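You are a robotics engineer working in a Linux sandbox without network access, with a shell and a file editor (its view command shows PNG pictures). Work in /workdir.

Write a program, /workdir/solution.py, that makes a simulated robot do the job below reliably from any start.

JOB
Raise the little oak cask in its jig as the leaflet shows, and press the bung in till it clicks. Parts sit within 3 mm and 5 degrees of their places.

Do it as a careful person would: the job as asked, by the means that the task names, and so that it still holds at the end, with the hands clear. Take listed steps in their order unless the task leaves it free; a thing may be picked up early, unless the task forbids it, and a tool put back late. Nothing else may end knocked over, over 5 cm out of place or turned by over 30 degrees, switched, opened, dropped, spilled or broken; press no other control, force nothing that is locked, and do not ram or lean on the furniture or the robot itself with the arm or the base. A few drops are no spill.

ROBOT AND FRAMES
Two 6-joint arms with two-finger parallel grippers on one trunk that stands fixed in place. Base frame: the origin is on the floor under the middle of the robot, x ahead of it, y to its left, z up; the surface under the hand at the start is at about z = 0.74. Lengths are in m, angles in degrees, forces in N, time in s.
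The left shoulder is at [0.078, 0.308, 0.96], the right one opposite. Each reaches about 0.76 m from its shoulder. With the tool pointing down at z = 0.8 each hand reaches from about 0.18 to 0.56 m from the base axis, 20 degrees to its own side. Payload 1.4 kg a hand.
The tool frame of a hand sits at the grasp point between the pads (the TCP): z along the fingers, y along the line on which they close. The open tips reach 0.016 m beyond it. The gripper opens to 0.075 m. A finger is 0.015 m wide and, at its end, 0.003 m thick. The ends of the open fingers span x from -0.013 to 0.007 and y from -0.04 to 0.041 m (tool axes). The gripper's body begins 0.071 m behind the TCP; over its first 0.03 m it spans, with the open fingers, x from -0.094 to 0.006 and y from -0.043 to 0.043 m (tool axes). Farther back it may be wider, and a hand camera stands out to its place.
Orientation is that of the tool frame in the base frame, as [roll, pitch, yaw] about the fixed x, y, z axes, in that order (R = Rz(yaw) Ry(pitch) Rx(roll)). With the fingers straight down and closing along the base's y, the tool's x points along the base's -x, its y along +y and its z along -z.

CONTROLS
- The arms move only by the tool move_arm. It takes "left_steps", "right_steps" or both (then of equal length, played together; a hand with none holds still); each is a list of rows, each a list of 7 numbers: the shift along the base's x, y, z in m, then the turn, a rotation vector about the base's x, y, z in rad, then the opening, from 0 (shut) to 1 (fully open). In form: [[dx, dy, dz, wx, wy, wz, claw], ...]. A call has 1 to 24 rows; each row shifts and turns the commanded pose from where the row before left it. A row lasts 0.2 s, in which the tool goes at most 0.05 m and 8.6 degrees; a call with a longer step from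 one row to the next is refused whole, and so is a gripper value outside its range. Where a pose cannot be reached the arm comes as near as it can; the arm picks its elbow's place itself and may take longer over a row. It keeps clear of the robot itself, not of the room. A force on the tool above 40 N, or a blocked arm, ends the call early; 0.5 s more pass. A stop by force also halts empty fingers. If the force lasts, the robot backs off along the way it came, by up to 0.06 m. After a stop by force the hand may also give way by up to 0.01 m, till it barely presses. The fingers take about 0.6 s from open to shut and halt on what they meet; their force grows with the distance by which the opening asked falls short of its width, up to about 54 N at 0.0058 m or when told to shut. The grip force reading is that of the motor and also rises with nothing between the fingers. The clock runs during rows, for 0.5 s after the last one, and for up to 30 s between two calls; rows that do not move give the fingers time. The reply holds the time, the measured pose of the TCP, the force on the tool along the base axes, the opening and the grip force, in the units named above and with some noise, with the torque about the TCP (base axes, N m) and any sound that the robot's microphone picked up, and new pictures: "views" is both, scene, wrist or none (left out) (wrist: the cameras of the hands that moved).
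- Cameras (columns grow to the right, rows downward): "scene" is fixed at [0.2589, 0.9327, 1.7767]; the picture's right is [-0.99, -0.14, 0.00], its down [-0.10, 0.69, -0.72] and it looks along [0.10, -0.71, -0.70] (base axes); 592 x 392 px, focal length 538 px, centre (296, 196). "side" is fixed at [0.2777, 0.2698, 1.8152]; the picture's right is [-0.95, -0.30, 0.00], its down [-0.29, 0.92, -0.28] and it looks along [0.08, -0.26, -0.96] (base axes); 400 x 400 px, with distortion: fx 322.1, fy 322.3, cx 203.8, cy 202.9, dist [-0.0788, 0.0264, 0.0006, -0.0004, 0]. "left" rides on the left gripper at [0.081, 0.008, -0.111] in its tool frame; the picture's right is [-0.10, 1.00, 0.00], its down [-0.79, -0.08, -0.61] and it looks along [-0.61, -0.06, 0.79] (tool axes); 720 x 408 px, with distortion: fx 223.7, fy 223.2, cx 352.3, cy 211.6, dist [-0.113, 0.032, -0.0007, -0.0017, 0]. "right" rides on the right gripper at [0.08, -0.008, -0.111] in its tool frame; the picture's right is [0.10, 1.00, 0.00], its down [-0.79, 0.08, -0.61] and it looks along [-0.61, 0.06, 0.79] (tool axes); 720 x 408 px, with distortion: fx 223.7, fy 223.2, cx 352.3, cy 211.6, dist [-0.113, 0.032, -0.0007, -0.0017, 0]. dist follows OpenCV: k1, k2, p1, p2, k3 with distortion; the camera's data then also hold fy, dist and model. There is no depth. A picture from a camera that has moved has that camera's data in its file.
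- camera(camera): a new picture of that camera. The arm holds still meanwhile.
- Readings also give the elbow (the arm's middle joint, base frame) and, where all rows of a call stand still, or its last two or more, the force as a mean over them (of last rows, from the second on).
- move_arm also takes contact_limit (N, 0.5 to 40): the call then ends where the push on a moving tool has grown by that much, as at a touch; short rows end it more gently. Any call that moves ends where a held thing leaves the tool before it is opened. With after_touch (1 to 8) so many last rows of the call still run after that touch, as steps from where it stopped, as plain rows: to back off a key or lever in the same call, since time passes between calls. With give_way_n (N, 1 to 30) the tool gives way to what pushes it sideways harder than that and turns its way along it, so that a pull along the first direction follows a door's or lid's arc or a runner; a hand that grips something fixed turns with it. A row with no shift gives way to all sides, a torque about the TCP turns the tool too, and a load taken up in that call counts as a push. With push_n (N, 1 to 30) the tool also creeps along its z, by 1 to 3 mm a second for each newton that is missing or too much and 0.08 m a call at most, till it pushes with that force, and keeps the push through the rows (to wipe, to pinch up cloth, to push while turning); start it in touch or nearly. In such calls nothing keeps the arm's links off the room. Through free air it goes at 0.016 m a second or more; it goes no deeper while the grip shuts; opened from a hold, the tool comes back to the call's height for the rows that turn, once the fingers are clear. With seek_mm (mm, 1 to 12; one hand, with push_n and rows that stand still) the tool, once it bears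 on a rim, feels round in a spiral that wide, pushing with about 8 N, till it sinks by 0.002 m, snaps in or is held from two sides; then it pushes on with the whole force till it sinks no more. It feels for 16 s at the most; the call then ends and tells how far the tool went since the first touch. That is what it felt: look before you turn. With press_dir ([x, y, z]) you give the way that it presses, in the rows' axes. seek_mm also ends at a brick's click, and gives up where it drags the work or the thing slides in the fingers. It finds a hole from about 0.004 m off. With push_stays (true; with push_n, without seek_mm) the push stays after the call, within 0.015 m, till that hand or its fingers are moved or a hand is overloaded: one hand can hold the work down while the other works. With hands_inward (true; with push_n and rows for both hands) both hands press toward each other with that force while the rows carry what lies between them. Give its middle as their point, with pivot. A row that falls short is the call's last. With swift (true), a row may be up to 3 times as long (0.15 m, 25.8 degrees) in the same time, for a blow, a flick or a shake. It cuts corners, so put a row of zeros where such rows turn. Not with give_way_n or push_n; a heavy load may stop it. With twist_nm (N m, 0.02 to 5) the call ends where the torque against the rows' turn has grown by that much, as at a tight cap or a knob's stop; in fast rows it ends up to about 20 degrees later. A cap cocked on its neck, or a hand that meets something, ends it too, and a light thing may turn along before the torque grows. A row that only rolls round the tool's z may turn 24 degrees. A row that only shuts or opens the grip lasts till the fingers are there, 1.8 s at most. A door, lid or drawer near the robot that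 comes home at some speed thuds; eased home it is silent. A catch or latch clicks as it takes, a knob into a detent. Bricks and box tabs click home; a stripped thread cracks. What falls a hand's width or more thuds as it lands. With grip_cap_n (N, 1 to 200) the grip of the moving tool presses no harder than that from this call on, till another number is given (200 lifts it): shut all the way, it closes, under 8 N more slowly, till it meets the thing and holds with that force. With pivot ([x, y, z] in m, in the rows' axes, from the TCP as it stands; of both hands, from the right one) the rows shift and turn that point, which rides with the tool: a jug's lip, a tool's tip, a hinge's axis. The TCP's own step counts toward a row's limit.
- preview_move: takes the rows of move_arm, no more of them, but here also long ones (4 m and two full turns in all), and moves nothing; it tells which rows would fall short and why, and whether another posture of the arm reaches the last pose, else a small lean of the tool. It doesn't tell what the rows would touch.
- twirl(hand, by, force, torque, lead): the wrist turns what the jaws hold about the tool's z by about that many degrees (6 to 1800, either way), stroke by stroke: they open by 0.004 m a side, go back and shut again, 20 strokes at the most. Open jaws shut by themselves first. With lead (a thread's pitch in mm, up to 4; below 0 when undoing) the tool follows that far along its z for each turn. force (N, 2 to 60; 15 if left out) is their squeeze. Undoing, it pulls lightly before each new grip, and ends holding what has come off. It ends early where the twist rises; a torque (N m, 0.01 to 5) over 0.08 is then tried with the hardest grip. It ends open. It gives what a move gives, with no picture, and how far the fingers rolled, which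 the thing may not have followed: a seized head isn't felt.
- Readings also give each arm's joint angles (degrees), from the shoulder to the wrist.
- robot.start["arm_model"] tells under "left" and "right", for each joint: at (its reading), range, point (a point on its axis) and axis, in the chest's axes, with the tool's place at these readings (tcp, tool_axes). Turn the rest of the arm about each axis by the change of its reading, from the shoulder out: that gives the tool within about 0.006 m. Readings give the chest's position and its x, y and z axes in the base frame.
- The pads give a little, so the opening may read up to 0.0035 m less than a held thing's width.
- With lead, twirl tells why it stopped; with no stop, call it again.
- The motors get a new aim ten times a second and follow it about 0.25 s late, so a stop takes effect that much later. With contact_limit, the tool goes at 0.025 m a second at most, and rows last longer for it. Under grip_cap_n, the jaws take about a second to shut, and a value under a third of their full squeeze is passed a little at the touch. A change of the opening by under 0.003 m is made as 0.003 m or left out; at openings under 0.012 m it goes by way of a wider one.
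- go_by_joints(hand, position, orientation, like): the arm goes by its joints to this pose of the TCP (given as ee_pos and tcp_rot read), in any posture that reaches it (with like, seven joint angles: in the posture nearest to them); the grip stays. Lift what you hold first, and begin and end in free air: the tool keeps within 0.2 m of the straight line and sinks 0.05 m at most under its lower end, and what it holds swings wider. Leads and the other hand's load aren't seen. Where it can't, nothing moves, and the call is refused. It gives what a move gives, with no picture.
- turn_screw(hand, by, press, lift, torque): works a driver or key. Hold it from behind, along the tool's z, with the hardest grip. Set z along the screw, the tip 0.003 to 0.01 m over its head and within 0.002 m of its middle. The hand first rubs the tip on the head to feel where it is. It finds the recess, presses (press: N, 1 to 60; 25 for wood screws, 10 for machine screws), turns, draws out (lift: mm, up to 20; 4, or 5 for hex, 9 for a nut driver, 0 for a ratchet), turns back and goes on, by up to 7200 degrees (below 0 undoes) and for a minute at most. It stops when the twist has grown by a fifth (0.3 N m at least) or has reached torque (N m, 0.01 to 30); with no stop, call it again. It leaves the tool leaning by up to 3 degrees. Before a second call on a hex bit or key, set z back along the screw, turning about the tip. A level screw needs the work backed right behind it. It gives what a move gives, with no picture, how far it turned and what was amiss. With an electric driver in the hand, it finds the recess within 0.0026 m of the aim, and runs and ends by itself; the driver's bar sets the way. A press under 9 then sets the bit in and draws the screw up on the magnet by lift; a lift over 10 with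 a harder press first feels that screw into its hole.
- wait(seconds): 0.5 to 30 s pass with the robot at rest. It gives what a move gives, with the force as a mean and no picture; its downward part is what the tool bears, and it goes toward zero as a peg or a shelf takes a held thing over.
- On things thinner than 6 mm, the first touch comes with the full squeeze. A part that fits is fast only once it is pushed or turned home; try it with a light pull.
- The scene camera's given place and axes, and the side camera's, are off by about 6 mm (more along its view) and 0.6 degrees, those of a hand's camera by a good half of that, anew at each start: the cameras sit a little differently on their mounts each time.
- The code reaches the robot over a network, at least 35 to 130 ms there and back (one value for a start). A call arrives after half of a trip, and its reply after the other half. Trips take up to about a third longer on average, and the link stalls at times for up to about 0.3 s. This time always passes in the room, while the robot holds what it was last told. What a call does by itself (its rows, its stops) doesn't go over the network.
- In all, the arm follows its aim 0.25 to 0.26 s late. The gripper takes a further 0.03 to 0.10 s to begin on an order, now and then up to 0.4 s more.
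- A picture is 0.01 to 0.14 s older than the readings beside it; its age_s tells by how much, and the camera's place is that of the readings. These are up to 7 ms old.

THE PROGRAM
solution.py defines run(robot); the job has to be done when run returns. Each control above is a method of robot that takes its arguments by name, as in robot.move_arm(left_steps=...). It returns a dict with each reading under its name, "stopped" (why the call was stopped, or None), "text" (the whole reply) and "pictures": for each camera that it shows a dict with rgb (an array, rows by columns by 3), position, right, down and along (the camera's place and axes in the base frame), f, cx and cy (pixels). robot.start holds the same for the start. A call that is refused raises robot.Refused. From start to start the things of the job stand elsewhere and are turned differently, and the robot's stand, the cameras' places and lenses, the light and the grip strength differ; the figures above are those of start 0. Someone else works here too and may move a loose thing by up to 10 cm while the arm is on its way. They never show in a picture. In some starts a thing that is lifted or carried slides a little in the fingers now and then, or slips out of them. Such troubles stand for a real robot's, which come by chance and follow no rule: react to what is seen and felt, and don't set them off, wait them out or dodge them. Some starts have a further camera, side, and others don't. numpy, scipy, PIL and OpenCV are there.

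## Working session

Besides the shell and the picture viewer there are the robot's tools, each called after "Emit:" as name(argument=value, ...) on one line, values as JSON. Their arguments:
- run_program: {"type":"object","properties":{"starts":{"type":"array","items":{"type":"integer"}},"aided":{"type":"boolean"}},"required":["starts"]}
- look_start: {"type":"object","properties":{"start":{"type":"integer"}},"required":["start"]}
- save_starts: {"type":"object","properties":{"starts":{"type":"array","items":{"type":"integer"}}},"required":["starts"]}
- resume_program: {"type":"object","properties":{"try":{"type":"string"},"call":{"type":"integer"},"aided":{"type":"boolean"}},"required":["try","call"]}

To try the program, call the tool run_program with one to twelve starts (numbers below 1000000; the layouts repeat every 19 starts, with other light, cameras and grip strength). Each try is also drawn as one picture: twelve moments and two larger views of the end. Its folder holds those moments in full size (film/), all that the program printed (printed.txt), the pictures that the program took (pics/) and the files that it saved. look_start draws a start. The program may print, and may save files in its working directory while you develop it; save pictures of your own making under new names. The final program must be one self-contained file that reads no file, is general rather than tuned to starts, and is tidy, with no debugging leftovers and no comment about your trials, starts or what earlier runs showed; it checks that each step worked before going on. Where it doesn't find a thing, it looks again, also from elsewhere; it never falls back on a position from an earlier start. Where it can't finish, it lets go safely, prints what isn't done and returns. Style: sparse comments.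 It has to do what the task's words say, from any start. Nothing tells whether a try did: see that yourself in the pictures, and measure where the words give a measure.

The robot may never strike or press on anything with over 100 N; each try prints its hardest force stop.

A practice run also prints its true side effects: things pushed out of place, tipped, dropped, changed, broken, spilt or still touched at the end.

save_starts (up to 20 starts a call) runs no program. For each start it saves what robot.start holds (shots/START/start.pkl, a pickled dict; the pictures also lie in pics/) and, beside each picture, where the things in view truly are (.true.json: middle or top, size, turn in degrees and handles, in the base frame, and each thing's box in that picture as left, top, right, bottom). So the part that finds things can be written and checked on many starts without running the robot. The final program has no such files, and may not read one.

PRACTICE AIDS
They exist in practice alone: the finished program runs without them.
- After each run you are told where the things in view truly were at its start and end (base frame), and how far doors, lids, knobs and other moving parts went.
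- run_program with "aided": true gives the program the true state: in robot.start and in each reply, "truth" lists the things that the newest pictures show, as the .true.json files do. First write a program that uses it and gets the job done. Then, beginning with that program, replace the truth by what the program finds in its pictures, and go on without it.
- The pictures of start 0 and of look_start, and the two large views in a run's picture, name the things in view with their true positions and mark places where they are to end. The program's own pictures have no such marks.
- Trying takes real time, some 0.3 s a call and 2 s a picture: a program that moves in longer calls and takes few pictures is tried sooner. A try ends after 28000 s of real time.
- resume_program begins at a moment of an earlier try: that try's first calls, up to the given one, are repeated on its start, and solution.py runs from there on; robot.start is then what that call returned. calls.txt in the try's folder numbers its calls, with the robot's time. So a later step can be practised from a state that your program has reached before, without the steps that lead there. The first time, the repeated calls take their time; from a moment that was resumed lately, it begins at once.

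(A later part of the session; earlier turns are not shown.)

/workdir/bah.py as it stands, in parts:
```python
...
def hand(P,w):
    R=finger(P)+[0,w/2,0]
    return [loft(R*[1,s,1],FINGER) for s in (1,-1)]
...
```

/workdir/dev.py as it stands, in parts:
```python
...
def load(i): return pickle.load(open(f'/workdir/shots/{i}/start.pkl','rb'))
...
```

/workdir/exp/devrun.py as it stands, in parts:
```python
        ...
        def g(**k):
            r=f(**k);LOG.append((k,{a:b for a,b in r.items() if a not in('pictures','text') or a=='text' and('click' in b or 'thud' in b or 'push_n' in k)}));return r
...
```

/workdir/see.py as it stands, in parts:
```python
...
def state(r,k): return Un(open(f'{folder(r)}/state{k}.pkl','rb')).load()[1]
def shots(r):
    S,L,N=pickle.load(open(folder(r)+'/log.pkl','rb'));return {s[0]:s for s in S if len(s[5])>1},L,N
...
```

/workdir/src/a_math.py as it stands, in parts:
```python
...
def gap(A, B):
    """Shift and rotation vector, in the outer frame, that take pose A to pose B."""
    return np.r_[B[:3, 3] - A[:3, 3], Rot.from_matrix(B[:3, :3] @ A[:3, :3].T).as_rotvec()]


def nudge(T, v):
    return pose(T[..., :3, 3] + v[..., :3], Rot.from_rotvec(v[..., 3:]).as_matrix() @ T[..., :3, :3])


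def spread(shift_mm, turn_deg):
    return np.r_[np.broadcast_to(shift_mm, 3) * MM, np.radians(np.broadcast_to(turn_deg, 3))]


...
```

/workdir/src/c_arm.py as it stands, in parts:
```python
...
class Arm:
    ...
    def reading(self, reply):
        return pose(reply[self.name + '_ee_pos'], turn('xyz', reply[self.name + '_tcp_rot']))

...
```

View /workdir/v/a.png

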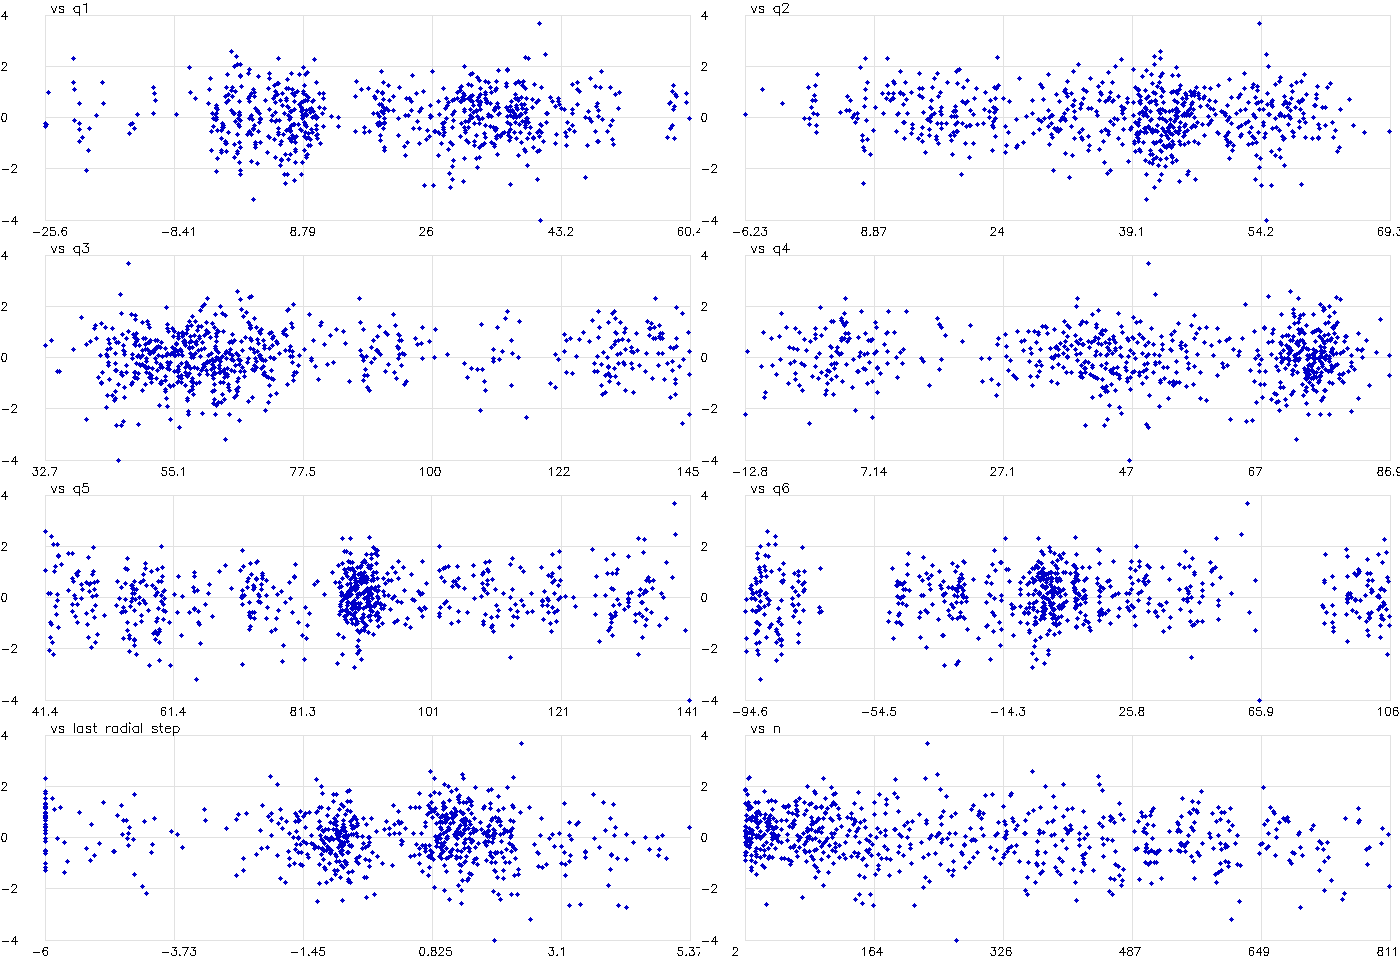

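```bash
cd /workdir && export OMP_NUM_THREADS=1 && cat >> d8.py <<'E'
import collections
TM={}
for r in set(d['run'] for d in D):
    S_,Lg,N_=pickle.load(open(f'runs/{r}/log.pkl','rb'));TM[r]=[a['time_s'] for k,a in Lg]
t=np.array([TM[d['run']][d['n']-1] for d in L]);key=[(d['run'],d['hand']) for d in L];B=collections.defaultdict(list)
for i in range(len(L)):
    for j in range(i+1,min(i+15,len(L))):
        if key[i]==key[j]: B[int(np.log2(t[j]-t[i])*1.5)].append((emm[i],emm[j]))
for k in sorted(B):
    a=np.array(B[k]);print('%.1f s'%2**((k+.5)/1.5),len(a),'%.2f'%np.corrcoef(a.T)[0,1] if len(a)>5 else '')
# taps: radial jump of untapped J3
T=[(f,)+t for f in glob.glob('runs/021*') for t in pickle.load(open(f+'/taps.pkl','rb'))]
q=np.array([t[3] for t in T]);c=np.array([t[4] for t in T]);dm=np.array([t[6] for t in T]);m=c[:,2]==0
for lo,hi in (30,42),(42,48),(48,54),(54,62),(62,80),(80,150):
    k=m&(q[:,2]>lo)&(q[:,2]<hi);print(lo,hi,k.sum(),[(abs(dm[k,2])>x).mean().round(3) for x in (.15,.3,.6,1.2)])
E
python3 d8.py; grep -h "way" runs/021_start[1259]/notes.txt | cut -c1-140 | grep -v "\[ *0\. *0\. .*\[ *0\. *0\. " | head -50; grep -h "plan.*stave" runs/021_start[1259]/notes.txt
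```

```text
692 rest [0.2  0.2  0.33] 0.98139212957279
2.0 s 4 
3.2 s 159 0.40
5.0 s 88 0.40
8.0 s 200 0.04
12.7 s 315 0.19
20.2 s 397 0.22
32.0 s 442 0.11
50.8 s 578 0.08
80.6 s 870 0.13
128.0 s 1274 0.13
203.2 s 1258 0.18
322.5 s 1354 0.09
512.0 s 473 -0.02
812.7 s 38 -0.41
30 42 33 [np.float64(0.576), np.float64(0.515), np.float64(0.333), np.float64(0.273)]
42 48 215 [np.float64(0.47), np.float64(0.26), np.float64(0.088), np.float64(0.023)]
48 54 333 [np.float64(0.273), np.float64(0.132), np.float64(0.054), np.float64(0.015)]
54 62 361 [np.float64(0.139), np.float64(0.058), np.float64(0.008), np.float64(0.0)]
62 80 178 [np.float64(0.051), np.float64(0.028), np.float64(0.0), np.float64(0.0)]
80 150 25 [np.float64(0.0), np.float64(0.0), np.float64(0.0), np.float64(0.0)]
153 way [0.4] [-2.  -1.5 -0. ] [-3.2 -1.5 -0. ] [-10.   -4.   -0.3] [42.5 43.  63.1]
207 way [0.1] [-0.4  0.   0. ] [-1.4 -0.   3.7] [-7.  -0.7 11. ] [41.  42.7 58.6]
257 way [0.] [0.4 0.  0. ] [ 0.3 -0.  -3.7] [  0.   0. -11.] [51.7 52.6 50.6]
302 way [0.] [0.4 0.  0. ] [ 0.3 -0.  -3.7] [  0.   0. -11.] [61.3 58.6 49.3]
338 way [0.] [0.4 0.  0. ] [ 0.3 -0.  -3.7] [  0.   0. -11.] [48.5 49.2 46.3]
389 way [0.] [-0.4  0.   0. ] [-0.3 -0.   3.7] [ 0.  0. 11.] [53.9 52.  44. ]
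430 way [0.] [0.4 0.  0. ] [ 0.3 -0.  -3.7] [  0.   0. -11.] [59.5 55.9 43.5]
476 way [0.] [-0.4  0.   0. ] [-0.3 -0.   3.7] [ 0.  0. 11.] [78.8 75.3 65.1]
515 way [0.1] [0.  0.3 0. ] [0.  1.3 0. ] [0. 7. 0.] [47.1 46.3 56.7]
99 way [0.] [  -0.   -0. -150.] [  -0.   -0. -150.] [  -0.   -0. -150.] [55.9 53.8 51.1]
156 way [0.5] [-2.  -1.5 -0. ] [-3.2 -1.5 -0. ] [-10.   -4.   -0.3] [38.3 38.9 60.8]
222 way [0.2] [-0.4  0.   0. ] [-0.3 -0.   3.7] [ 0.  0. 11.] [40.  45.9 51.7]
275 way [0.] [0.4 0.  0. ] [ 0.3 -0.  -3.7] [  0.   0. -11.] [50.2 51.1 49.3]
321 way [0.] [0.4 0.  0. ] [ 0.3 -0.  -3.7] [  0.   0. -11.] [63.5 60.9 52.1]
365 way [0.] [0.4 0.  0. ] [ 0.3 -0.  -3.7] [  0.   0. -11.] [53.8 54.5 52. ]
407 way [0.] [-0.4  0.   0. ] [-0.3 -0.   3.7] [ 0.  0. 11.] [58.3 56.7 49.8]
448 way [0.1] [0.4 0.  0. ] [ 1.4 -0.  -3.7] [  7.   -0.7 -11. ] [48.8 49.  60.7]
501 way [0.] [-0.4  0.   0. ] [-0.3 -0.   3.7] [ 0.  0. 11.] [63.2 59.1 46.7]
547 way [0.1] [0.  0.3 0. ] [0.  1.3 0. ] [0. 3. 0.] [48.8 48.2 44.6]
721 FAIL Failed('no way to take a part to its place') [('attempt', 1642), ('hoop', 1549), ('carry', 1459), ('fetch', 1435)]
104 way [0.] [  -0.   -0. -150.] [  -0.   -0. -150.] [  -0.   -0. -150.] [52.6 50.4 47.6]
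142 way [0.6] [-2.  -1.5 -0. ] [-3.2 -1.5 -0. ] [-10.   -4.   -0.3] [37.3 38.  60.5]
191 way [0.3] [-0.9 -1.5 -0. ] [-0.8 -1.5  3.6] [ 0.4 -4.  11. ] [45.5 50.5 61.7]
249 way [0.] [0.4 0.  0. ] [ 0.3 -0.  -3.7] [  0.   0. -11.] [51.1 51.2 47.6]
297 way [0.] [0.4 0.  0. ] [ 0.3 -0.  -3.7] [  0.   0. -11.] [57.2 53.7 42. ]
337 way [0.] [0.4 0.  0. ] [ 0.3 -0.  -3.7] [  0.   0. -11.] [50.8 51.7 49.2]
380 way [0.] [-0.4  0.   0. ] [-0.3 -0.   3.7] [ 0.  0. 11.] [56.7 54.4 45.5]
423 way [0.1] [0.4 0.  0. ] [ 1.4 -0.  -3.7] [  7.   -0.7 -11. ] [42.2 42.5 55.9]
474 way [0.] [-0.4  0.   0. ] [-0.3 -0.   3.7] [ 0.  0. 11.] [73.7 69.5 57.7]
513 way [0.1] [0.  0.3 0. ] [0.  1.3 0. ] [0. 3. 0.] [50.1 49.7 46.7]
129 way [0.] [  -0.   -0. -160.] [  -0.   -0. -160.] [  -0.   -0. -160.] [57.5 55.7 53.5]
180 way [1.6] [-6.  -1.5 -0.1] [-7.5 -1.5 -0.1] [-16.   -4.   -0.6] [36.5 39.  65.2]
243 way [0.1] [-0.4  0.   0. ] [-0.3 -0.   3.7] [ 0.  0. 11.] [43.6 48.8 54. ]
286 way [0.] [0.4 0.  0. ] [ 0.3 -0.  -3.7] [  0.   0. -11.] [45.8 46.2 42.8]
328 way [0.] [0.4 0.  0. ] [ 0.3 -0.  -3.7] [  0.   0. -11.] [62.6 60.  51. ]
367 way [0.] [0.4 0.  0. ] [ 0.3 -0.  -3.7] [  0.   0. -11.] [45.5 47.1 45.4]
425 way [0.] [-0.4  0.   0. ] [-0.3 -0.   3.7] [ 0.  0. 11.] [59.2 57.6 50.8]
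468 way [0.1] [0.4 0.  0. ] [ 1.4 -0.  -3.7] [  7.   -0.7 -11. ] [45.2 45.4 57.7]
521 way [0.] [-0.4  0.   0. ] [-0.3 -0.   3.7] [ 0.  0. 11.] [61.9 57.7 44.7]
563 way [0.1] [0.  0.3 0. ] [0.  1.3 0. ] [0. 7. 0.] [42.4 42.3 55.3]
140 plan 2.642 left stave [504.8 315.9] lean 44 [ 0.  -1.2  0. ]
194 plan 1.927 left stave [505.2 259.1] lean 32 [0.  1.8 0. ]
243 plan 1.331 right stave [ 507.1 -359.4] lean 41 [0.  1.5 0. ]
289 plan 0.9653 right stave [ 506.8 -303.6] lean 29 [ 0.  -1.2  0. ]
325 plan 0.8021 left stave [505.2 203.6] lean 44 [ 0.  -1.5  0. ]
370 plan 0.5917 right stave [ 506.5 -248.2] lean 32 [ 0.  -1.2  0. ]
414 plan 0.3441 left stave [505.6 147.9] lean 38 [ 0.  -1.5  0. ]
460 plan 0.2491 right stave [ 506.6 -191.7] lean 35 [ 0.  -1.5  0. ]
502 plan 0.1868 left stave [505.4  92.1] lean 38 [ 0.  -1.5  0. ]
141 plan 2.82 left stave [504.2 321.1] lean 44 [0.  1.8 0. ]
203 plan 1.884 right stave [506.   97.2] lean 53 [ 0.  -1.5  0. ]
261 plan 1.551 right stave [ 508.2 -299.8] lean 38 [ 0.  -1.2  0. ]
308 plan 1.205 right stave [ 508.6 -355.3] lean 29 [ 0.  -1.5  0. ]
350 plan 1.221 left stave [505.3 208.9] lean 47 [0.  1.5 0. ]
393 plan 0.8063 right stave [ 507.7 -187.9] lean 32 [ 0.  -1.5  0. ]
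435 plan 0.722 left stave [504.6 264.5] lean 35 [ 0.  -1.2  0. ]
488 plan 0.3498 right stave [ 508.  -243.8] lean 26 [ 0.  -1.5  0. ]
532 plan 0.1973 left stave [505.4 152.7] lean 41 [ 0.  -1.5  0. ]
129 plan 3.797 left stave [507.5 312.9] lean 44 [0.  1.8 0. ]
175 plan 2.18 right stave [507.9  88.7] lean 53 [ 0.  -1.5  0. ]
231 plan 1.892 right stave [ 507.4 -361.8] lean 38 [0.  1.5 0. ]
284 plan 1.556 right stave [ 508. -307.] lean 26 [ 0.  -1.2  0. ]
324 plan 1.399 left stave [509.6 200.1] lean 47 [0.  1.5 0. ]
366 plan 0.9827 right stave [ 508.1 -251.1] lean 29 [0.  1.5 0. ]
408 plan 0.7725 left stave [508.6 256.3] lean 35 [0.  1.8 0. ]
459 plan 0.246 right stave [ 508.1 -195. ] lean 32 [ 0.  -1.5  0. ]
499 plan 0.2314 left stave [508.5 144.9] lean 44 [ 0.  -1.5  0. ]
163 plan 5.836 left stave [512.4 316.6] lean 44 [0.  4.8 0. ]
227 plan 2.888 right stave [514.1  92.4] lean 53 [ 0.  -1.5  0. ]
274 plan 2.65 right stave [ 514.7 -359.1] lean 38 [ 0.  -1.5  0. ]
315 plan 2.372 right stave [ 515.  -304.3] lean 29 [ 0.  -1.2  0. ]
352 plan 2.245 left stave [514.3 203.7] lean 50 [0.  1.8 0. ]
411 plan 1.58 right stave [ 514.8 -192.3] lean 32 [ 0.  -1.5  0. ]
455 plan 1.563 left stave [513.9 259.9] lean 38 [0.  1.8 0. ]
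508 plan 0.5519 right stave [ 515.2 -248.2] lean 26 [ 0.  -1.5  0. ]
549 plan 0.4736 left stave [514.1 147.9] lean 47 [0.  1.5 0. ]
```

```bash
cd /workdir && export OMP_NUM_THREADS=1 && python3 - <<'E'
from see import *
S,L,N=shots('021_start3')
for i in list(range(156,170))+list(range(186,195)):
    k,a=L[i]; print(i+1,a['time_s'],len(k['left_steps']),k.get('views'),np.array(a['left_ee_pos'])*1000,a['left_ft_force'],np.array(a['left_joint angles'])[[0,1,3,4,5,6]],a['left_width'],a['left_grip_force'],a['stopped'])
E
python3 see.py 021_start3 "156,165,169,173,187,192" - 0 2
```

```text
157 355.2 2 None [511.1 312.3 894.5] [2.1, -0.9, 1.4] [  9.1  46.3  63.   77.7 133.5 102.1] 0.0084 34.7 None
158 356.1 2 None [511.  312.4 894.5] [2.7, -1.1, 1.6] [  9.   46.3  63.   77.7 133.5 102.1] 0.0084 34.7 None
159 358.3 8 None [504.3 310.6 915.2] [5.8, -1.0, 0.0] [  9.5  42.2  65.3  78.3 133.6 103.1] 0.0084 34.2 None
160 360.4 10 None [498.1 311.4 940.8] [0.0, 0.3, -0.1] [  9.9  35.9  70.2  75.9 134.5 104. ] 0.0 41.5 stopped in row 6 (left hand): the held thing left the tool; the commanded pose is now the measured one
161 361.1 1 None [498.1 311.7 940.9] [-1.5, 0.2, -0.8] [  9.8  35.9  70.2  76.  134.5 104. ] 0.0 40.9 None
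162 362.3 2 None [498.1 311.8 941. ] [0.4, 0.6, -0.8] [  9.8  35.9  70.2  76.  134.5 104. ] 0.0279 0.0 None
163 365.0 11 None [499.5 311.5 982.8] [-5.2, 1.5, -2.0] [  9.8  36.4  59.8  85.4 134.5 104. ] 0.0279 0.0 None
164 368.8 13 None [450.4 302.1 971. ] [3.5, -0.1, 1.9] [  3.6  22.8  78.6  67.9 109.8  46.1] 0.0279 0.0 None
165 371.9 13 None [430.8 308.  965.8] [4.0, -0.4, 0.2] [-1.2 12.3 94.1 53.2 89.9 -0.8] 0.0279 0.1 None
166 372.7 1 wrist [430.8 308.  965.8] [3.3, -0.1, 0.9] [-1.2 12.3 94.1 53.2 89.9 -0.8] 0.0279 0.1 None
167 377.0 13 None [460.8 300.2 949.6] [-4.3, 1.3, -1.3] [  5.5  24.9  81.   65.  115.9  58.6] 0.0279 0.1 None
168 379.9 12 None [499.3 313.3 948.7] [-5.5, 2.4, -1.3] [  9.9  34.   71.8  74.  135.4 103.3] 0.0279 0.0 None
169 380.7 1 wrist [499.4 313.2 948.8] [-6.1, 2.8, -1.2] [  9.9  34.   71.8  74.  135.4 103.3] 0.0279 0.1 None
170 384.0 8 None [513.9 296.  949.7] [-5.9, 1.6, -1.7] [ 10.8  39.9  61.   79.6 132.7  99.7] 0.0279 0.1 None
187 408.0 1 None [530.1 312.8 894.2] [-0.6, 0.1, -1.3] [  6.9  53.9  47.8  85.  128.3  99.2] 0.0279 0.0 None
188 409.7 2 None [522.  313.5 896.9] [-1.9, 0.0, -0.2] [  6.9  53.9  47.3  87.5 128.2  98.9] 0.0084 38.4 None
189 410.6 2 None [521.9 313.4 896.9] [-2.7, -0.3, -0.3] [  6.9  53.9  47.3  87.5 128.2  98.8] 0.0084 38.0 None
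190 412.8 8 None [518.2 314.7 915.2] [5.6, -1.1, 0.0] [  6.9  50.7  48.8  87.8 128.4  99. ] 0.0081 37.4 None
191 415.4 10 None [520.5 311.1 951.4] [6.1, -0.9, 2.2] [  7.6  42.4  55.3  82.7 129.4 100.2] 0.0081 37.1 None
192 416.1 1 wrist [520.  311.1 950.9] [5.8, -0.9, 1.4] [  7.6  42.4  55.4  82.7 129.4 100.2] 0.0081 37.3 None
193 434.3 24 None [ 453.8  289.8 1007.5] [-0.5, -0.1, 0.0] [ 14.2  24.1  73.   83.7 134.7 101.4] 0.0 42.9 stopped in row 11 (left hand): the held thing left the tool; the commanded pose is now the measured one
194 435.1 1 None [ 453.7  290.2 1007.7] [-0.1, 0.6, -0.1] [ 14.1  24.1  72.9  83.7 134.7 101.3] 0.0 42.0 None
195 436.3 2 None [ 453.7  290.3 1007.8] [-1.2, 0.2, -0.2] [ 14.1  24.1  72.9  83.7 134.7 101.3] 0.0279 0.0 None
```

View /workdir/v/a.png

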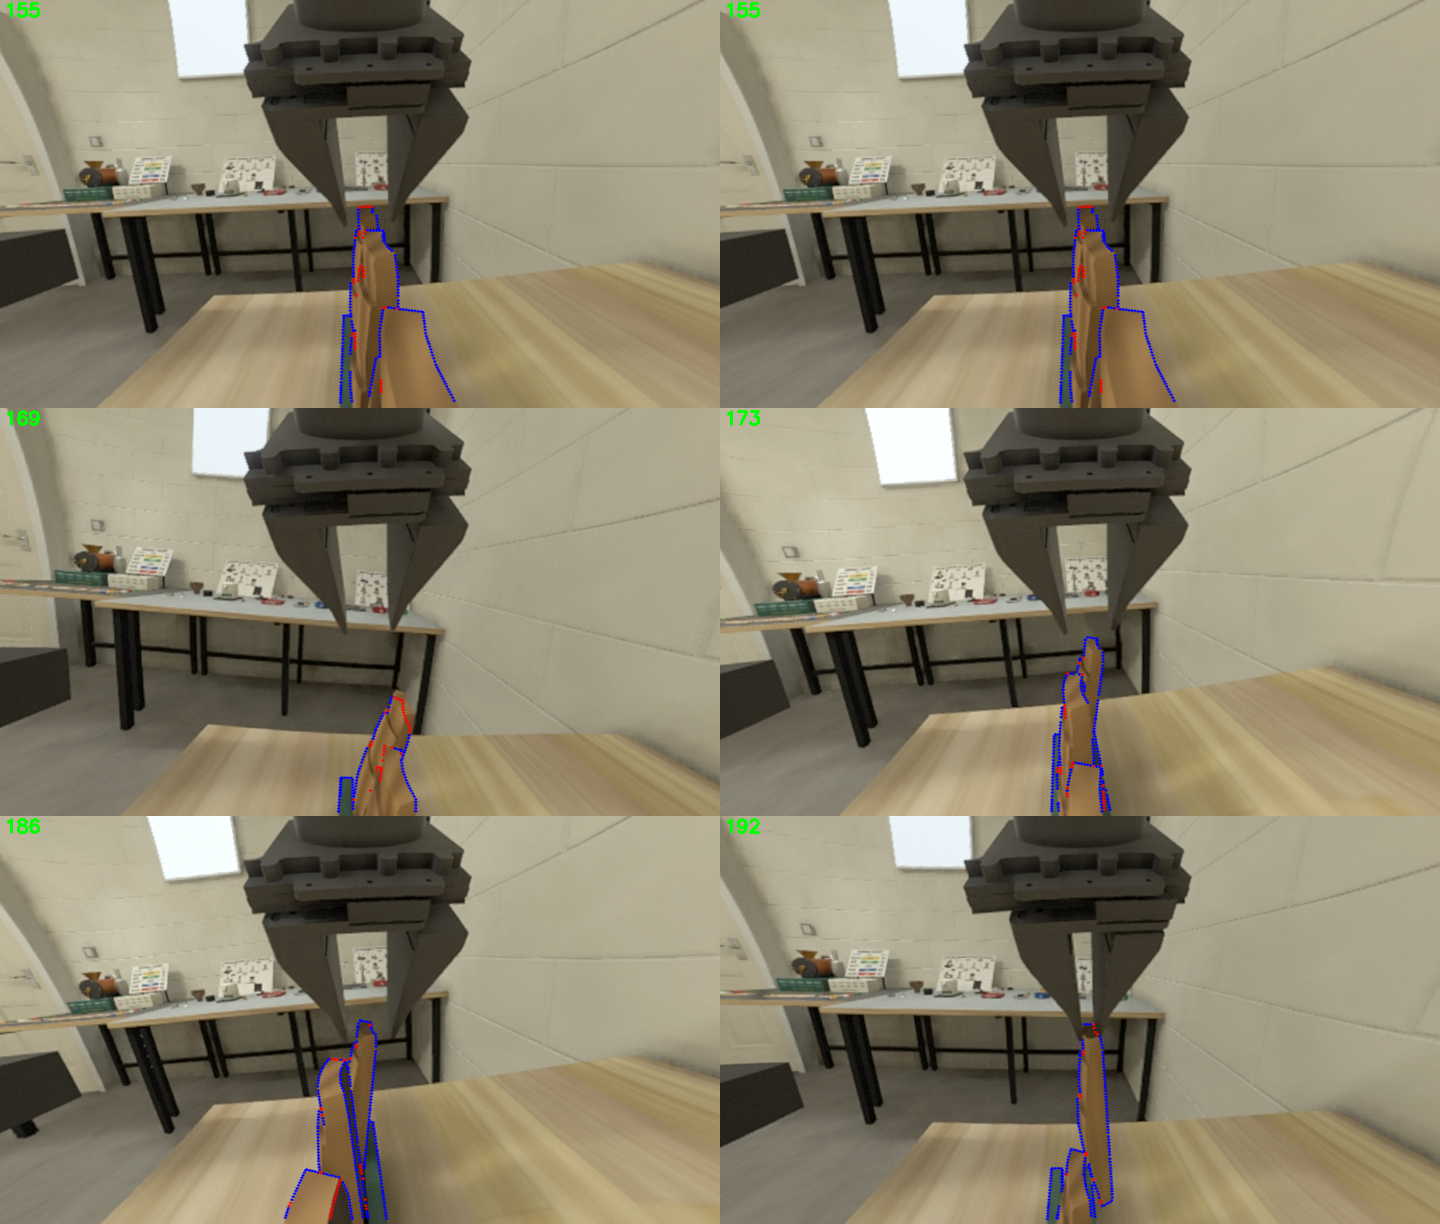

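```bash
cd /workdir && export OMP_NUM_THREADS=1 && cat > slips.py <<'E'
from see import *
np.set_printoptions(precision=0,suppress=True,linewidth=200)
for f in sorted(glob.glob('runs/0*/notes.txt')):
    r=f.split('/')[1]
    if r<sys.argv[1]: continue
    try: S,L,N=pickle.load(open(f'runs/{r}/log.pkl','rb'))
    except Exception as e: continue
    base=N[0][0];grips=[n for n in N if n[1]=='grip'];out=[]
    for i,(k,a) in enumerate(L):
        if a['stopped'] and 'left the tool' in a['stopped']:
            h='left' if 'left_steps' in k else 'right';g=[n for n in grips if n[0]<=base+i]
            if g:
                b=L[g[-1][0]-base-1][1];out.append(f"{g[-1][2]} #{len(g)} after {a['time_s']-b['time_s']:.1f}s {(np.array(a[h+'_ee_pos'])-b[h+'_ee_pos'])*1000}")
            else: out.append('?')
    print(r,len(grips),'grips',out)
E
python3 slips.py 011
```

```text
012_start3 2 grips []
013_start3 2 grips []
014_start3 1 grips []
015_start3 3 grips []
016_start3 6 grips []
017_start3 1 grips ['small hoop #1 after 2.1s [ 1.  1. 41.]']
018_start3 5 grips []
019_start3 1 grips []
020_start1 1 grips []
020_start2 14 grips ['stave #8 after 2.0s [-1. -0. 23.]']
020_start3 12 grips []
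020_start5 3 grips []
020_start7 3 grips []
020_start9 3 grips []
021_start1 16 grips []
021_start2 14 grips []
021_start3 5 grips ['stave #4 after 4.3s [-13.  -1.  46.]', 'stave #5 after 23.7s [-68. -24. 111.]']
021_start5 16 grips []
021_start7 6 grips ['large hoop #3 after 2.2s [ 2. -0. 41.]']
021_start9 16 grips []
```

```bash
cd /workdir && export OMP_NUM_THREADS=1 && cat > press.py <<'E'
from see import *
np.set_printoptions(precision=1,suppress=True,linewidth=250)
for r in sys.argv[1:]:
    S,L,N=shots(r);job=state(r,0);hand=job.right;aim=hand.aim;a=[n[0] for n in N if n[1]=='STEP' and n[2]==17][0]
    for i,(k,rep) in enumerate(L):
        if 'right_steps' not in k: continue
        g=[]
        for row in k['right_steps']: aim=nudge(aim,np.array(row[:6]));g.append(gap(hand.reading(rep),aim)/spread(1,1))
        if i>a and (abs(g[-1][2])>30 or rep['stopped']): print(i+1,'%.1f'%(rep['time_s']-L[i-1][1]['time_s']),len(g),g[0],g[-1],rep['right_ft_force'],np.array(rep['right_ee_pos'])*1000,rep['stopped'] and rep['stopped'][:16])
        if rep['stopped']: aim=hand.reading(rep)
E
python3 press.py 021_start1 021_start9; python3 see.py 021_start9 "752,764,772,776,801,818" bung:14 1500 3 1;cp v/a.png v/b.png; python3 see.py 021_start1 "749,753,765,776,793,808" bung:14 1500 3 1
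```

```text
767 1.4 4 [-13.2  -7.2 -23.7  -2.5   4.9  -0.1] [-23.9 -12.9 -41.3  -4.4   8.4  -0.1] [-0.7, -0.6, 5.5] [544.8 -43.3 955.7] None
768 1.4 4 [-33.9 -18.3 -53.   -5.9  11.2  -0. ] [-45.6 -24.5 -68.9  -7.8  14.7  -0.1] [2.7, 1.7, 11.0] [548.3 -41.  951.9] None
769 1.9 4 [-55.7 -29.6 -76.   -8.8  16.9  -0.1] [-68.3 -36.3 -90.2 -10.7  20.4  -0.1] [0.7, 0.6, 1.3] [553.8 -37.7 944.2] stopped in row 4
778 1.4 4 [-10.7  -6.5 -24.1  -2.2   4.2  -0. ] [-21.4 -12.2 -41.6  -4.1   7.7  -0. ] [-1.6, -1.1, 5.9] [540.8 -45.7 955.4] None
779 1.4 4 [-32.3 -17.8 -52.6  -5.7  10.7  -0.1] [-44.1 -24.1 -68.2  -7.5  14.2  -0.1] [0.8, -0.3, 10.6] [542.7 -44.  952. ] None
780 1.9 4 [-59.6 -31.2 -75.7  -9.3  17.5  -0.1] [-72.1 -37.9 -89.5 -11.1  21.   -0.1] [0.3, 0.4, 1.1] [551.9 -39.5 946. ] stopped in row 4
795 1.4 4 [ -9.4  -5.4 -22.8  -2.    3.7   0. ] [-19.8 -11.  -39.8  -3.9   7.1  -0. ] [0.4, 1.1, 6.4] [534.6 -47.4 956.3] None
796 1.4 4 [-27.9 -16.5 -51.4  -5.4   9.7  -0.2] [-39.3 -22.6 -66.5  -7.3  13.1  -0.2] [0.7, 0.4, 12.2] [532.7 -47.2 953.3] None
797 1.4 4 [-48.  -26.4 -75.1  -8.5  15.5  -0.2] [-60.2 -33.  -88.3 -10.4  18.9  -0.2] [-0.1, 0.2, 17.9] [531.3 -47.4 950.2] None
798 1.9 4 [ -73.7  -40.  -105.2  -12.3   22.6   -0.2] [ -86.4  -46.9 -116.5  -14.1   26.    -0.2] [-0.5, -0.1, 5.2] [534.7 -45.1 956.5] stopped in row 4
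810 1.4 4 [-10.8  -6.4 -23.9  -2.5   4.1  -0.1] [-21.4 -12.2 -41.1  -4.4   7.6  -0.1] [-0.7, 0.9, 8.8] [535.3 -44.7 955.5] None
811 1.4 4 [-28.2 -16.4 -52.4  -5.5   9.7  -0.3] [-39.8 -22.7 -67.8  -7.3  13.1  -0.3] [-2.0, -1.0, 13.1] [533.3 -44.8 952.8] None
812 1.4 4 [-48.4 -27.1 -76.8  -8.5  15.6  -0.2] [-60.8 -33.8 -90.2 -10.4  19.   -0.2] [-1.8, -1.2, 18.8] [531.7 -44.9 950.3] None
813 1.9 4 [ -74.4  -39.6 -105.6  -12.2   22.6   -0.2] [ -87.4  -46.7 -117.   -14.    26.    -0.2] [0.0, -0.6, 7.1] [534.8 -43.8 955.6] stopped in row 4
766 1.4 4 [ -9.   -5.6 -22.3  -2.1   3.8  -0.1] [-20.2 -11.5 -40.6  -4.1   7.4  -0.1] [1.6, 0.3, 6.4] [535.8 -43.7 959.5] None
767 1.4 4 [-30.2 -16.8 -53.3  -5.5  10.3  -0.1] [-42.6 -23.4 -69.3  -7.5  13.9  -0.1] [0.7, 0.0, 12.6] [534.1 -43.8 955.5] None
768 1.4 4 [-48.8 -27.  -75.4  -8.4  15.6  -0.2] [-62.2 -34.1 -89.2 -10.3  19.2  -0.2] [1.8, 1.4, 16.6] [529.7 -45.1 948.5] None
769 1.9 4 [ -80.2  -41.9 -107.3  -12.5   24.1   -0.2] [ -94.2  -49.4 -118.6  -14.4   27.7   -0.3] [-0.8, -0.5, 4.4] [533.1 -43.7 953.5] stopped in row 4
778 1.3 4 [-11.3  -6.3 -24.4  -2.4   4.1  -0. ] [-22.3 -12.2 -41.7  -4.3   7.6  -0. ] [-2.5, -1.2, 7.8] [532.4 -43.9 951.6] None
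779 1.4 4 [-29.7 -16.3 -52.7  -5.3   9.8  -0.1] [-41.6 -22.7 -68.1  -7.2  13.3  -0.1] [-2.4, -2.1, 13.5] [531.  -44.3 948.9] None
780 1.4 4 [-50.8 -27.9 -77.8  -8.4  15.7  -0.1] [-63.5 -34.8 -91.2 -10.2  19.1  -0.2] [-2.6, -2.0, 19.0] [530.4 -44.  947. ] None
781 2.0 4 [ -75.   -38.9 -106.2  -11.7   22.6   -0. ] [ -88.2  -45.9 -117.6  -13.6   26.1   -0.1] [-1.1, -0.7, 6.1] [533.  -43.9 952.5] stopped in row 4
803 1.4 4 [-10.7  -5.9 -22.7  -2.3   3.9   0. ] [-20.5 -11.  -39.1  -4.    7.2  -0. ] [-2.1, -1.7, 8.4] [536.5 -43.5 951. ] None
804 1.4 4 [-27.6 -14.6 -50.8  -5.    9.5  -0.1] [-38.3 -20.2 -65.5  -6.7  12.7  -0.1] [-0.7, -2.7, 15.1] [535.7 -43.9 948.8] None
805 1.4 4 [-44.7 -24.4 -72.5  -7.6  14.3  -0.2] [-56.1 -30.4 -85.6  -9.3  17.5  -0.2] [-1.6, -0.9, 20.8] [533.9 -44.  944.8] None
806 1.4 4 [-64.5 -34.8 -89.4 -10.2  19.2  -0.2] [ -76.2  -41.  -100.7  -11.9   22.4   -0.2] [-2.4, -1.3, 25.2] [533.2 -43.6 938. ] None
807 1.1 4 [ -87.7  -44.5 -127.1  -13.6   26.8   -0.1] [ -99.6  -50.8 -136.8  -15.2   30.    -0.1] [-0.3, 0.8, 7.2] [537.  -43.2 952.2] stopped in row 3
820 1.4 4 [-10.7  -5.9 -22.6  -2.3   3.9  -0. ] [-20.4 -11.1 -38.9  -4.    7.2  -0.1] [-1.9, -1.5, 8.7] [536.7 -42.1 950.9] None
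821 1.5 4 [-27.  -14.4 -50.5  -5.    9.3  -0.1] [-37.5 -20.1 -65.1  -6.7  12.5  -0.1] [-3.8, -2.6, 15.8] [535.5 -42.5 948.5] None
822 1.4 4 [-45.5 -24.5 -74.   -7.7  14.3  -0.1] [-56.8 -30.5 -87.   -9.4  17.5  -0.1] [-3.8, -2.4, 21.4] [535.  -42.3 946.2] None
823 1.5 4 [-62.6 -33.7 -87.9 -10.1  18.8  -0.3] [-74.2 -39.9 -99.2 -11.8  21.9  -0.3] [-2.4, -2.2, 25.1] [533.4 -42.6 937.7] None
824 1.1 4 [ -85.8  -44.5 -126.5  -13.7   26.5   -0.1] [ -97.5  -50.7 -136.2  -15.3   29.6   -0.2] [1.0, -0.2, 7.6] [536.9 -41.8 951.8] stopped in row 3
```

View /workdir/v/a.png

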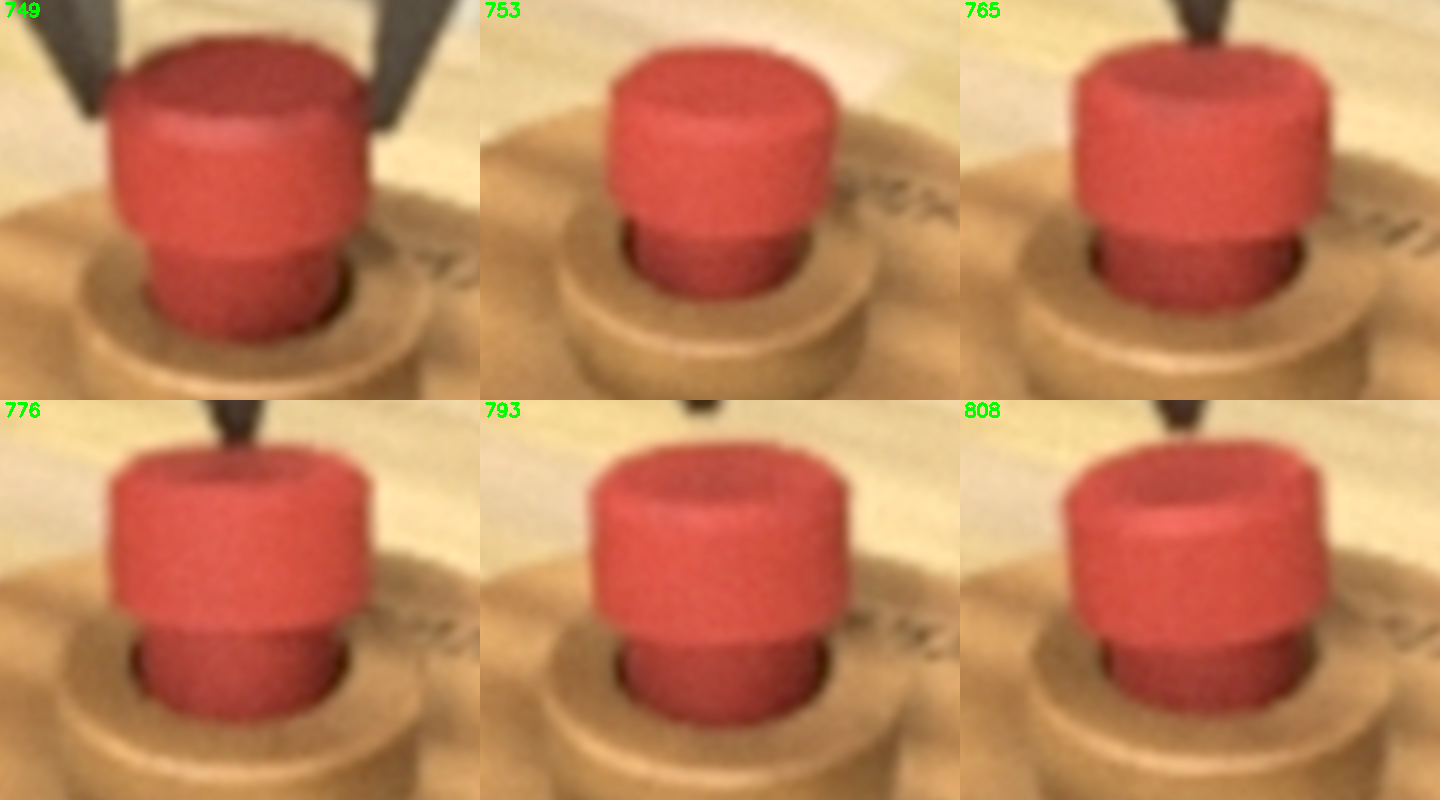

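View /workdir/v/b.png

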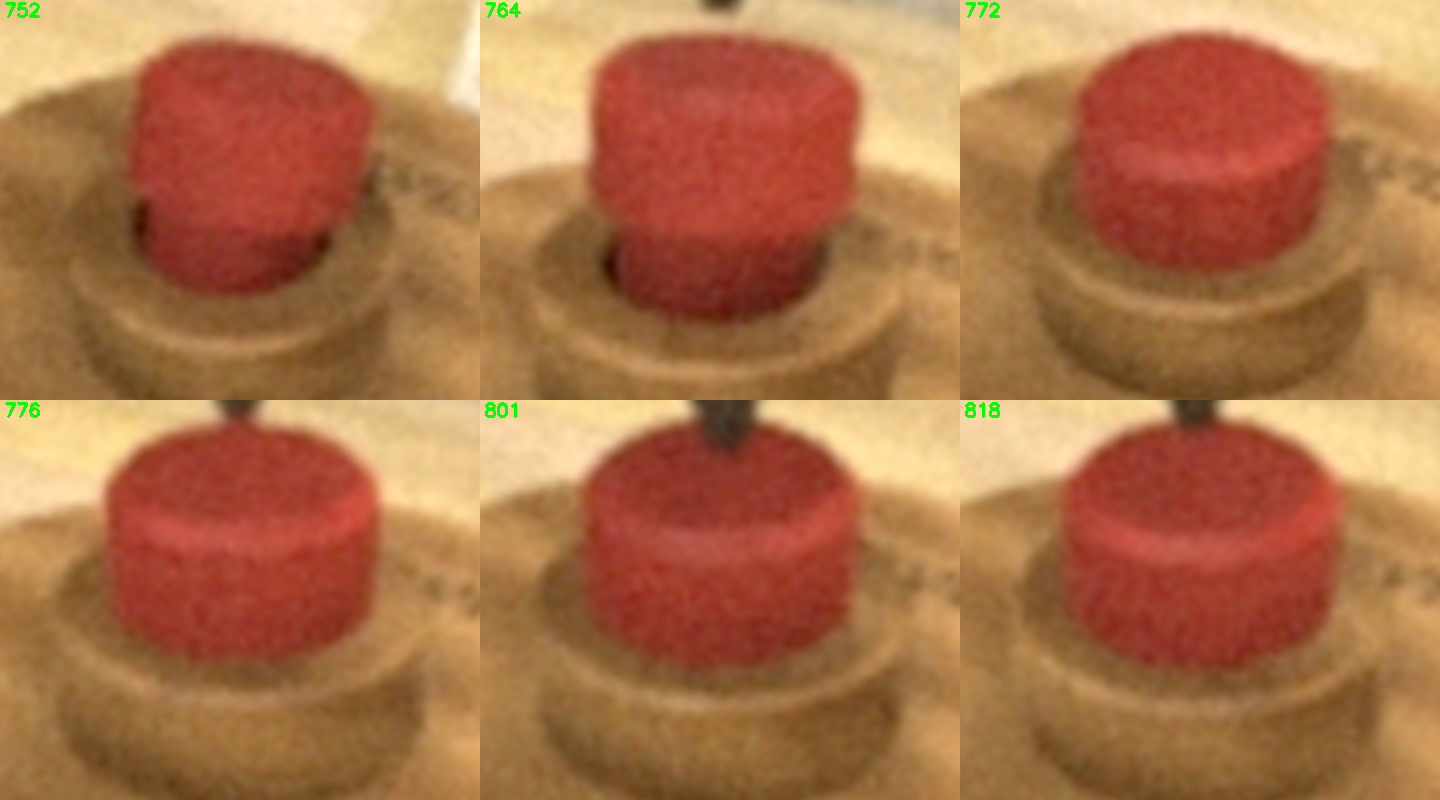

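```bash
cd /workdir && export OMP_NUM_THREADS=1 && python3 - <<'E'
from see import *
np.set_printoptions(precision=1,suppress=True,linewidth=250)
import collections
for r in glob.glob('runs/021*'):
    S,L,N=shots(r[5:]);print(r,[ (i+1,k,a[k]) for i,(_,a) in enumerate(L) for k in a if k in('text','heard','sound')][:8],collections.Counter(k for _,a in L for k in a if not k.startswith(('left','right'))))
D=pickle.load(open('dyn.pkl','rb'))
for d in D:
    if d['run'] in('021_start1','021_start9') and d['n']>760 and (abs(d['aims'][-1]-d['m1']).max()>6.5): print(d['run'][-1],d['n'],d['aims'][-1]-d['m0'],d['aims'][-1]-d['m1'],d['F'],bool(d['stopped']))
E
```

```text
runs/021_start5 [] Counter({'stopped': 601, 'time_s': 601, 'chest position': 601, 'chest axes': 601, 'truth': 601})
runs/021_start9 [(768, 'heard', 'snap')] Counter({'stopped': 824, 'time_s': 824, 'chest position': 824, 'chest axes': 824, 'truth': 824, 'stops so far': 56, 'stopped in row 4 (right hand)': 2, 'stopped in row 3 (right hand)': 2, 'heard': 1})
runs/021_start1 [] Counter({'stopped': 813, 'time_s': 813, 'chest position': 813, 'chest axes': 813, 'truth': 813, 'stops so far': 45, 'stopped in row 4 (right hand)': 4})
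runs/021_start2 [] Counter({'stopped': 721, 'time_s': 721, 'chest position': 721, 'chest axes': 721, 'truth': 721})
runs/021_start7 [] Counter({'stopped': 277, 'time_s': 277, 'chest position': 277, 'chest axes': 277, 'truth': 277, 'stopped in row 7 (left hand)': 1})
runs/021_start3 [(193, 'text', "time_s: 434.3\nleft_ee_pos: [0.4538, 0.2898, 1.0075]\nleft_tcp_rot: [-169.9, 43.8, -89.0]\nleft_ft_force: [-0.5, -0.1, 0.0]\nleft_wrist_torque: [0.08, 0.01, 0.03]\nleft_width: 0.0\nleft_grip_force: 42.9\nleft_joint angles: [14.2, 24.1, 0.0, 73.0, 83.7, 134.7, 101.4]\nleft_elbow: [0.1838, 0.2689, 1.2009]\nright_ee_pos: [0.3092, -0.4245, 1.0262]\nright_tcp_rot: [-178.5, 13.8, 158.8]\nright_ft_force: [0.9, 0.2, -0.5]\nright_wrist_torque: [0.0, 0.0, 0.0]\nright_width: 0.075\nright_grip_force: 0.0\nright_joint angles: [-25.6, -1.0, 0.0, 94.2, 72.9, 90.5, -4.2]\nright_elbow: [0.0739, -0.3072, 1.2241]\nleft joints allow a turn about the tool's z of: [60.0, -10.0]\nchest position: [0.0002, -0.0002, 0.96]\nchest axes: [[1.0, 0.0, 0.0], [0.0, 1.0, 0.0], [0.0, 0.0, 1.0]]\nheard: thud\nstopped in row 11 (left hand): the held thing left the tool; the commanded pose is now the measured one"), (193, 'heard', 'thud')] Counter({'stopped': 195, 'time_s': 195, 'chest position': 195, 'chest axes': 195, 'truth': 195, 'stopped in row 6 (left hand)': 1, 'text': 1, 'heard': 1, 'stopped in row 11 (left hand)': 1})
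9 767 [ 0.   4.9  3.3  8.1 -0.1  0.2] [-0.   4.7  3.   8.  -0.   0.1] [ 0.7  0.  12.6] False
9 768 [ 0.   6.8  4.7 11.7 -0.2  0.3] [-0.   6.6  4.  11.2  0.   0.2] [ 1.8  1.4 16.6] False
9 769 [ 0.   8.8  6.  15.1 -0.3  0.4] [ 0.   9.1  6.  16.1 -0.4  0.5] [-0.8 -0.5  4.4] True
9 779 [ 0.   4.9  3.3  7.6 -0.1  0.1] [0.  4.7 3.2 7.3 0.  0.1] [-2.4 -2.1 13.5] False
9 780 [ 0.   6.8  4.6 10.9 -0.1  0.2] [-0.   6.3  5.1 10.3 -0.1  0.2] [-2.6 -2.  19. ] False
9 781 [ 0.   8.7  5.9 14.  -0.2  0.3] [ 0.1  8.9  6.3 14.1 -0.5  0.4] [-1.1 -0.7  6.1] True
9 804 [ 0.   4.9  3.1  6.7 -0.2  0.1] [ 0.   4.7  3.1  6.5 -0.1  0.2] [-0.7 -2.7 15.1] False
9 805 [ 0.   6.8  4.4  9.6 -0.2  0.2] [-0.   6.1  5.1  8.5 -0.1  0.2] [-1.6 -0.9 20.8] False
9 806 [ 0.   8.7  5.6 12.2 -0.4  0.3] [-0.   7.5  6.5 11.4 -0.3  0.3] [-2.4 -1.3 25.2] False
9 807 [ 0.  10.7  6.8 14.4 -0.5  0.4] [ 0.1 11.4  8.2 14.  -0.9  0.4] [-0.3  0.8  7.2] True
9 822 [ 0.   6.9  4.4  9.5 -0.2  0.2] [-0.   6.   5.6  8.3 -0.1  0.1] [-3.8 -2.4 21.4] False
9 823 [ 0.   8.8  5.6 12.  -0.3  0.3] [ 0.   7.4  6.6 10.9 -0.1  0.3] [-2.4 -2.2 25.1] False
9 824 [ 0.  10.7  6.8 14.1 -0.3  0.3] [-0.  11.4  8.  13.8 -0.7  0.3] [ 1.  -0.2  7.6] True
1 768 [-0.   5.   3.3  7.5 -0.   0. ] [-0.1  4.6  2.7  9.3 -0.   0. ] [ 2.7  1.7 11. ] False
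1 769 [-0.   6.9  4.6 10.8 -0.1  0.1] [-0.   5.9  4.1 12.9 -0.1  0.1] [0.7 0.6 1.3] True
1 779 [-0.   5.   3.3  7.5  0.1  0. ] [-0.1  4.6  2.9  8.4  0.1  0. ] [ 0.8 -0.3 10.6] False
1 780 [-0.   6.9  4.6 10.7  0.1  0.1] [ 0.   5.7  4.5 13.5  0.1  0.1] [0.3 0.4 1.1] True
1 796 [-0.   4.9  3.2  7.3  0.2 -0. ] [-0.1  4.7  3.1  7.1  0.4 -0. ] [ 0.7  0.4 12.2] False
1 797 [-0.   6.8  4.5 10.5  0.3  0. ] [ 0.   6.7  4.1 10.6  0.4  0. ] [-0.1  0.2 17.9] False
1 798 [-0.   8.7  5.8 13.7  0.3  0.1] [-0.   9.   6.2 14.3  0.5  0.1] [-0.5 -0.1  5.2] True
1 811 [-0.   4.9  3.2  7.5  0.2 -0. ] [-0.   4.7  3.2  7.1  0.4  0. ] [-2.  -1.  13.1] False
1 812 [-0.   6.8  4.6 10.7  0.3  0. ] [-0.1  6.7  4.3 10.6  0.3  0. ] [-1.8 -1.2 18.8] False
1 813 [-0.   8.7  5.9 13.9  0.3  0.1] [ 0.1  8.9  6.4 14.2  0.3  0.1] [ 0.  -0.6  7.1] True
```

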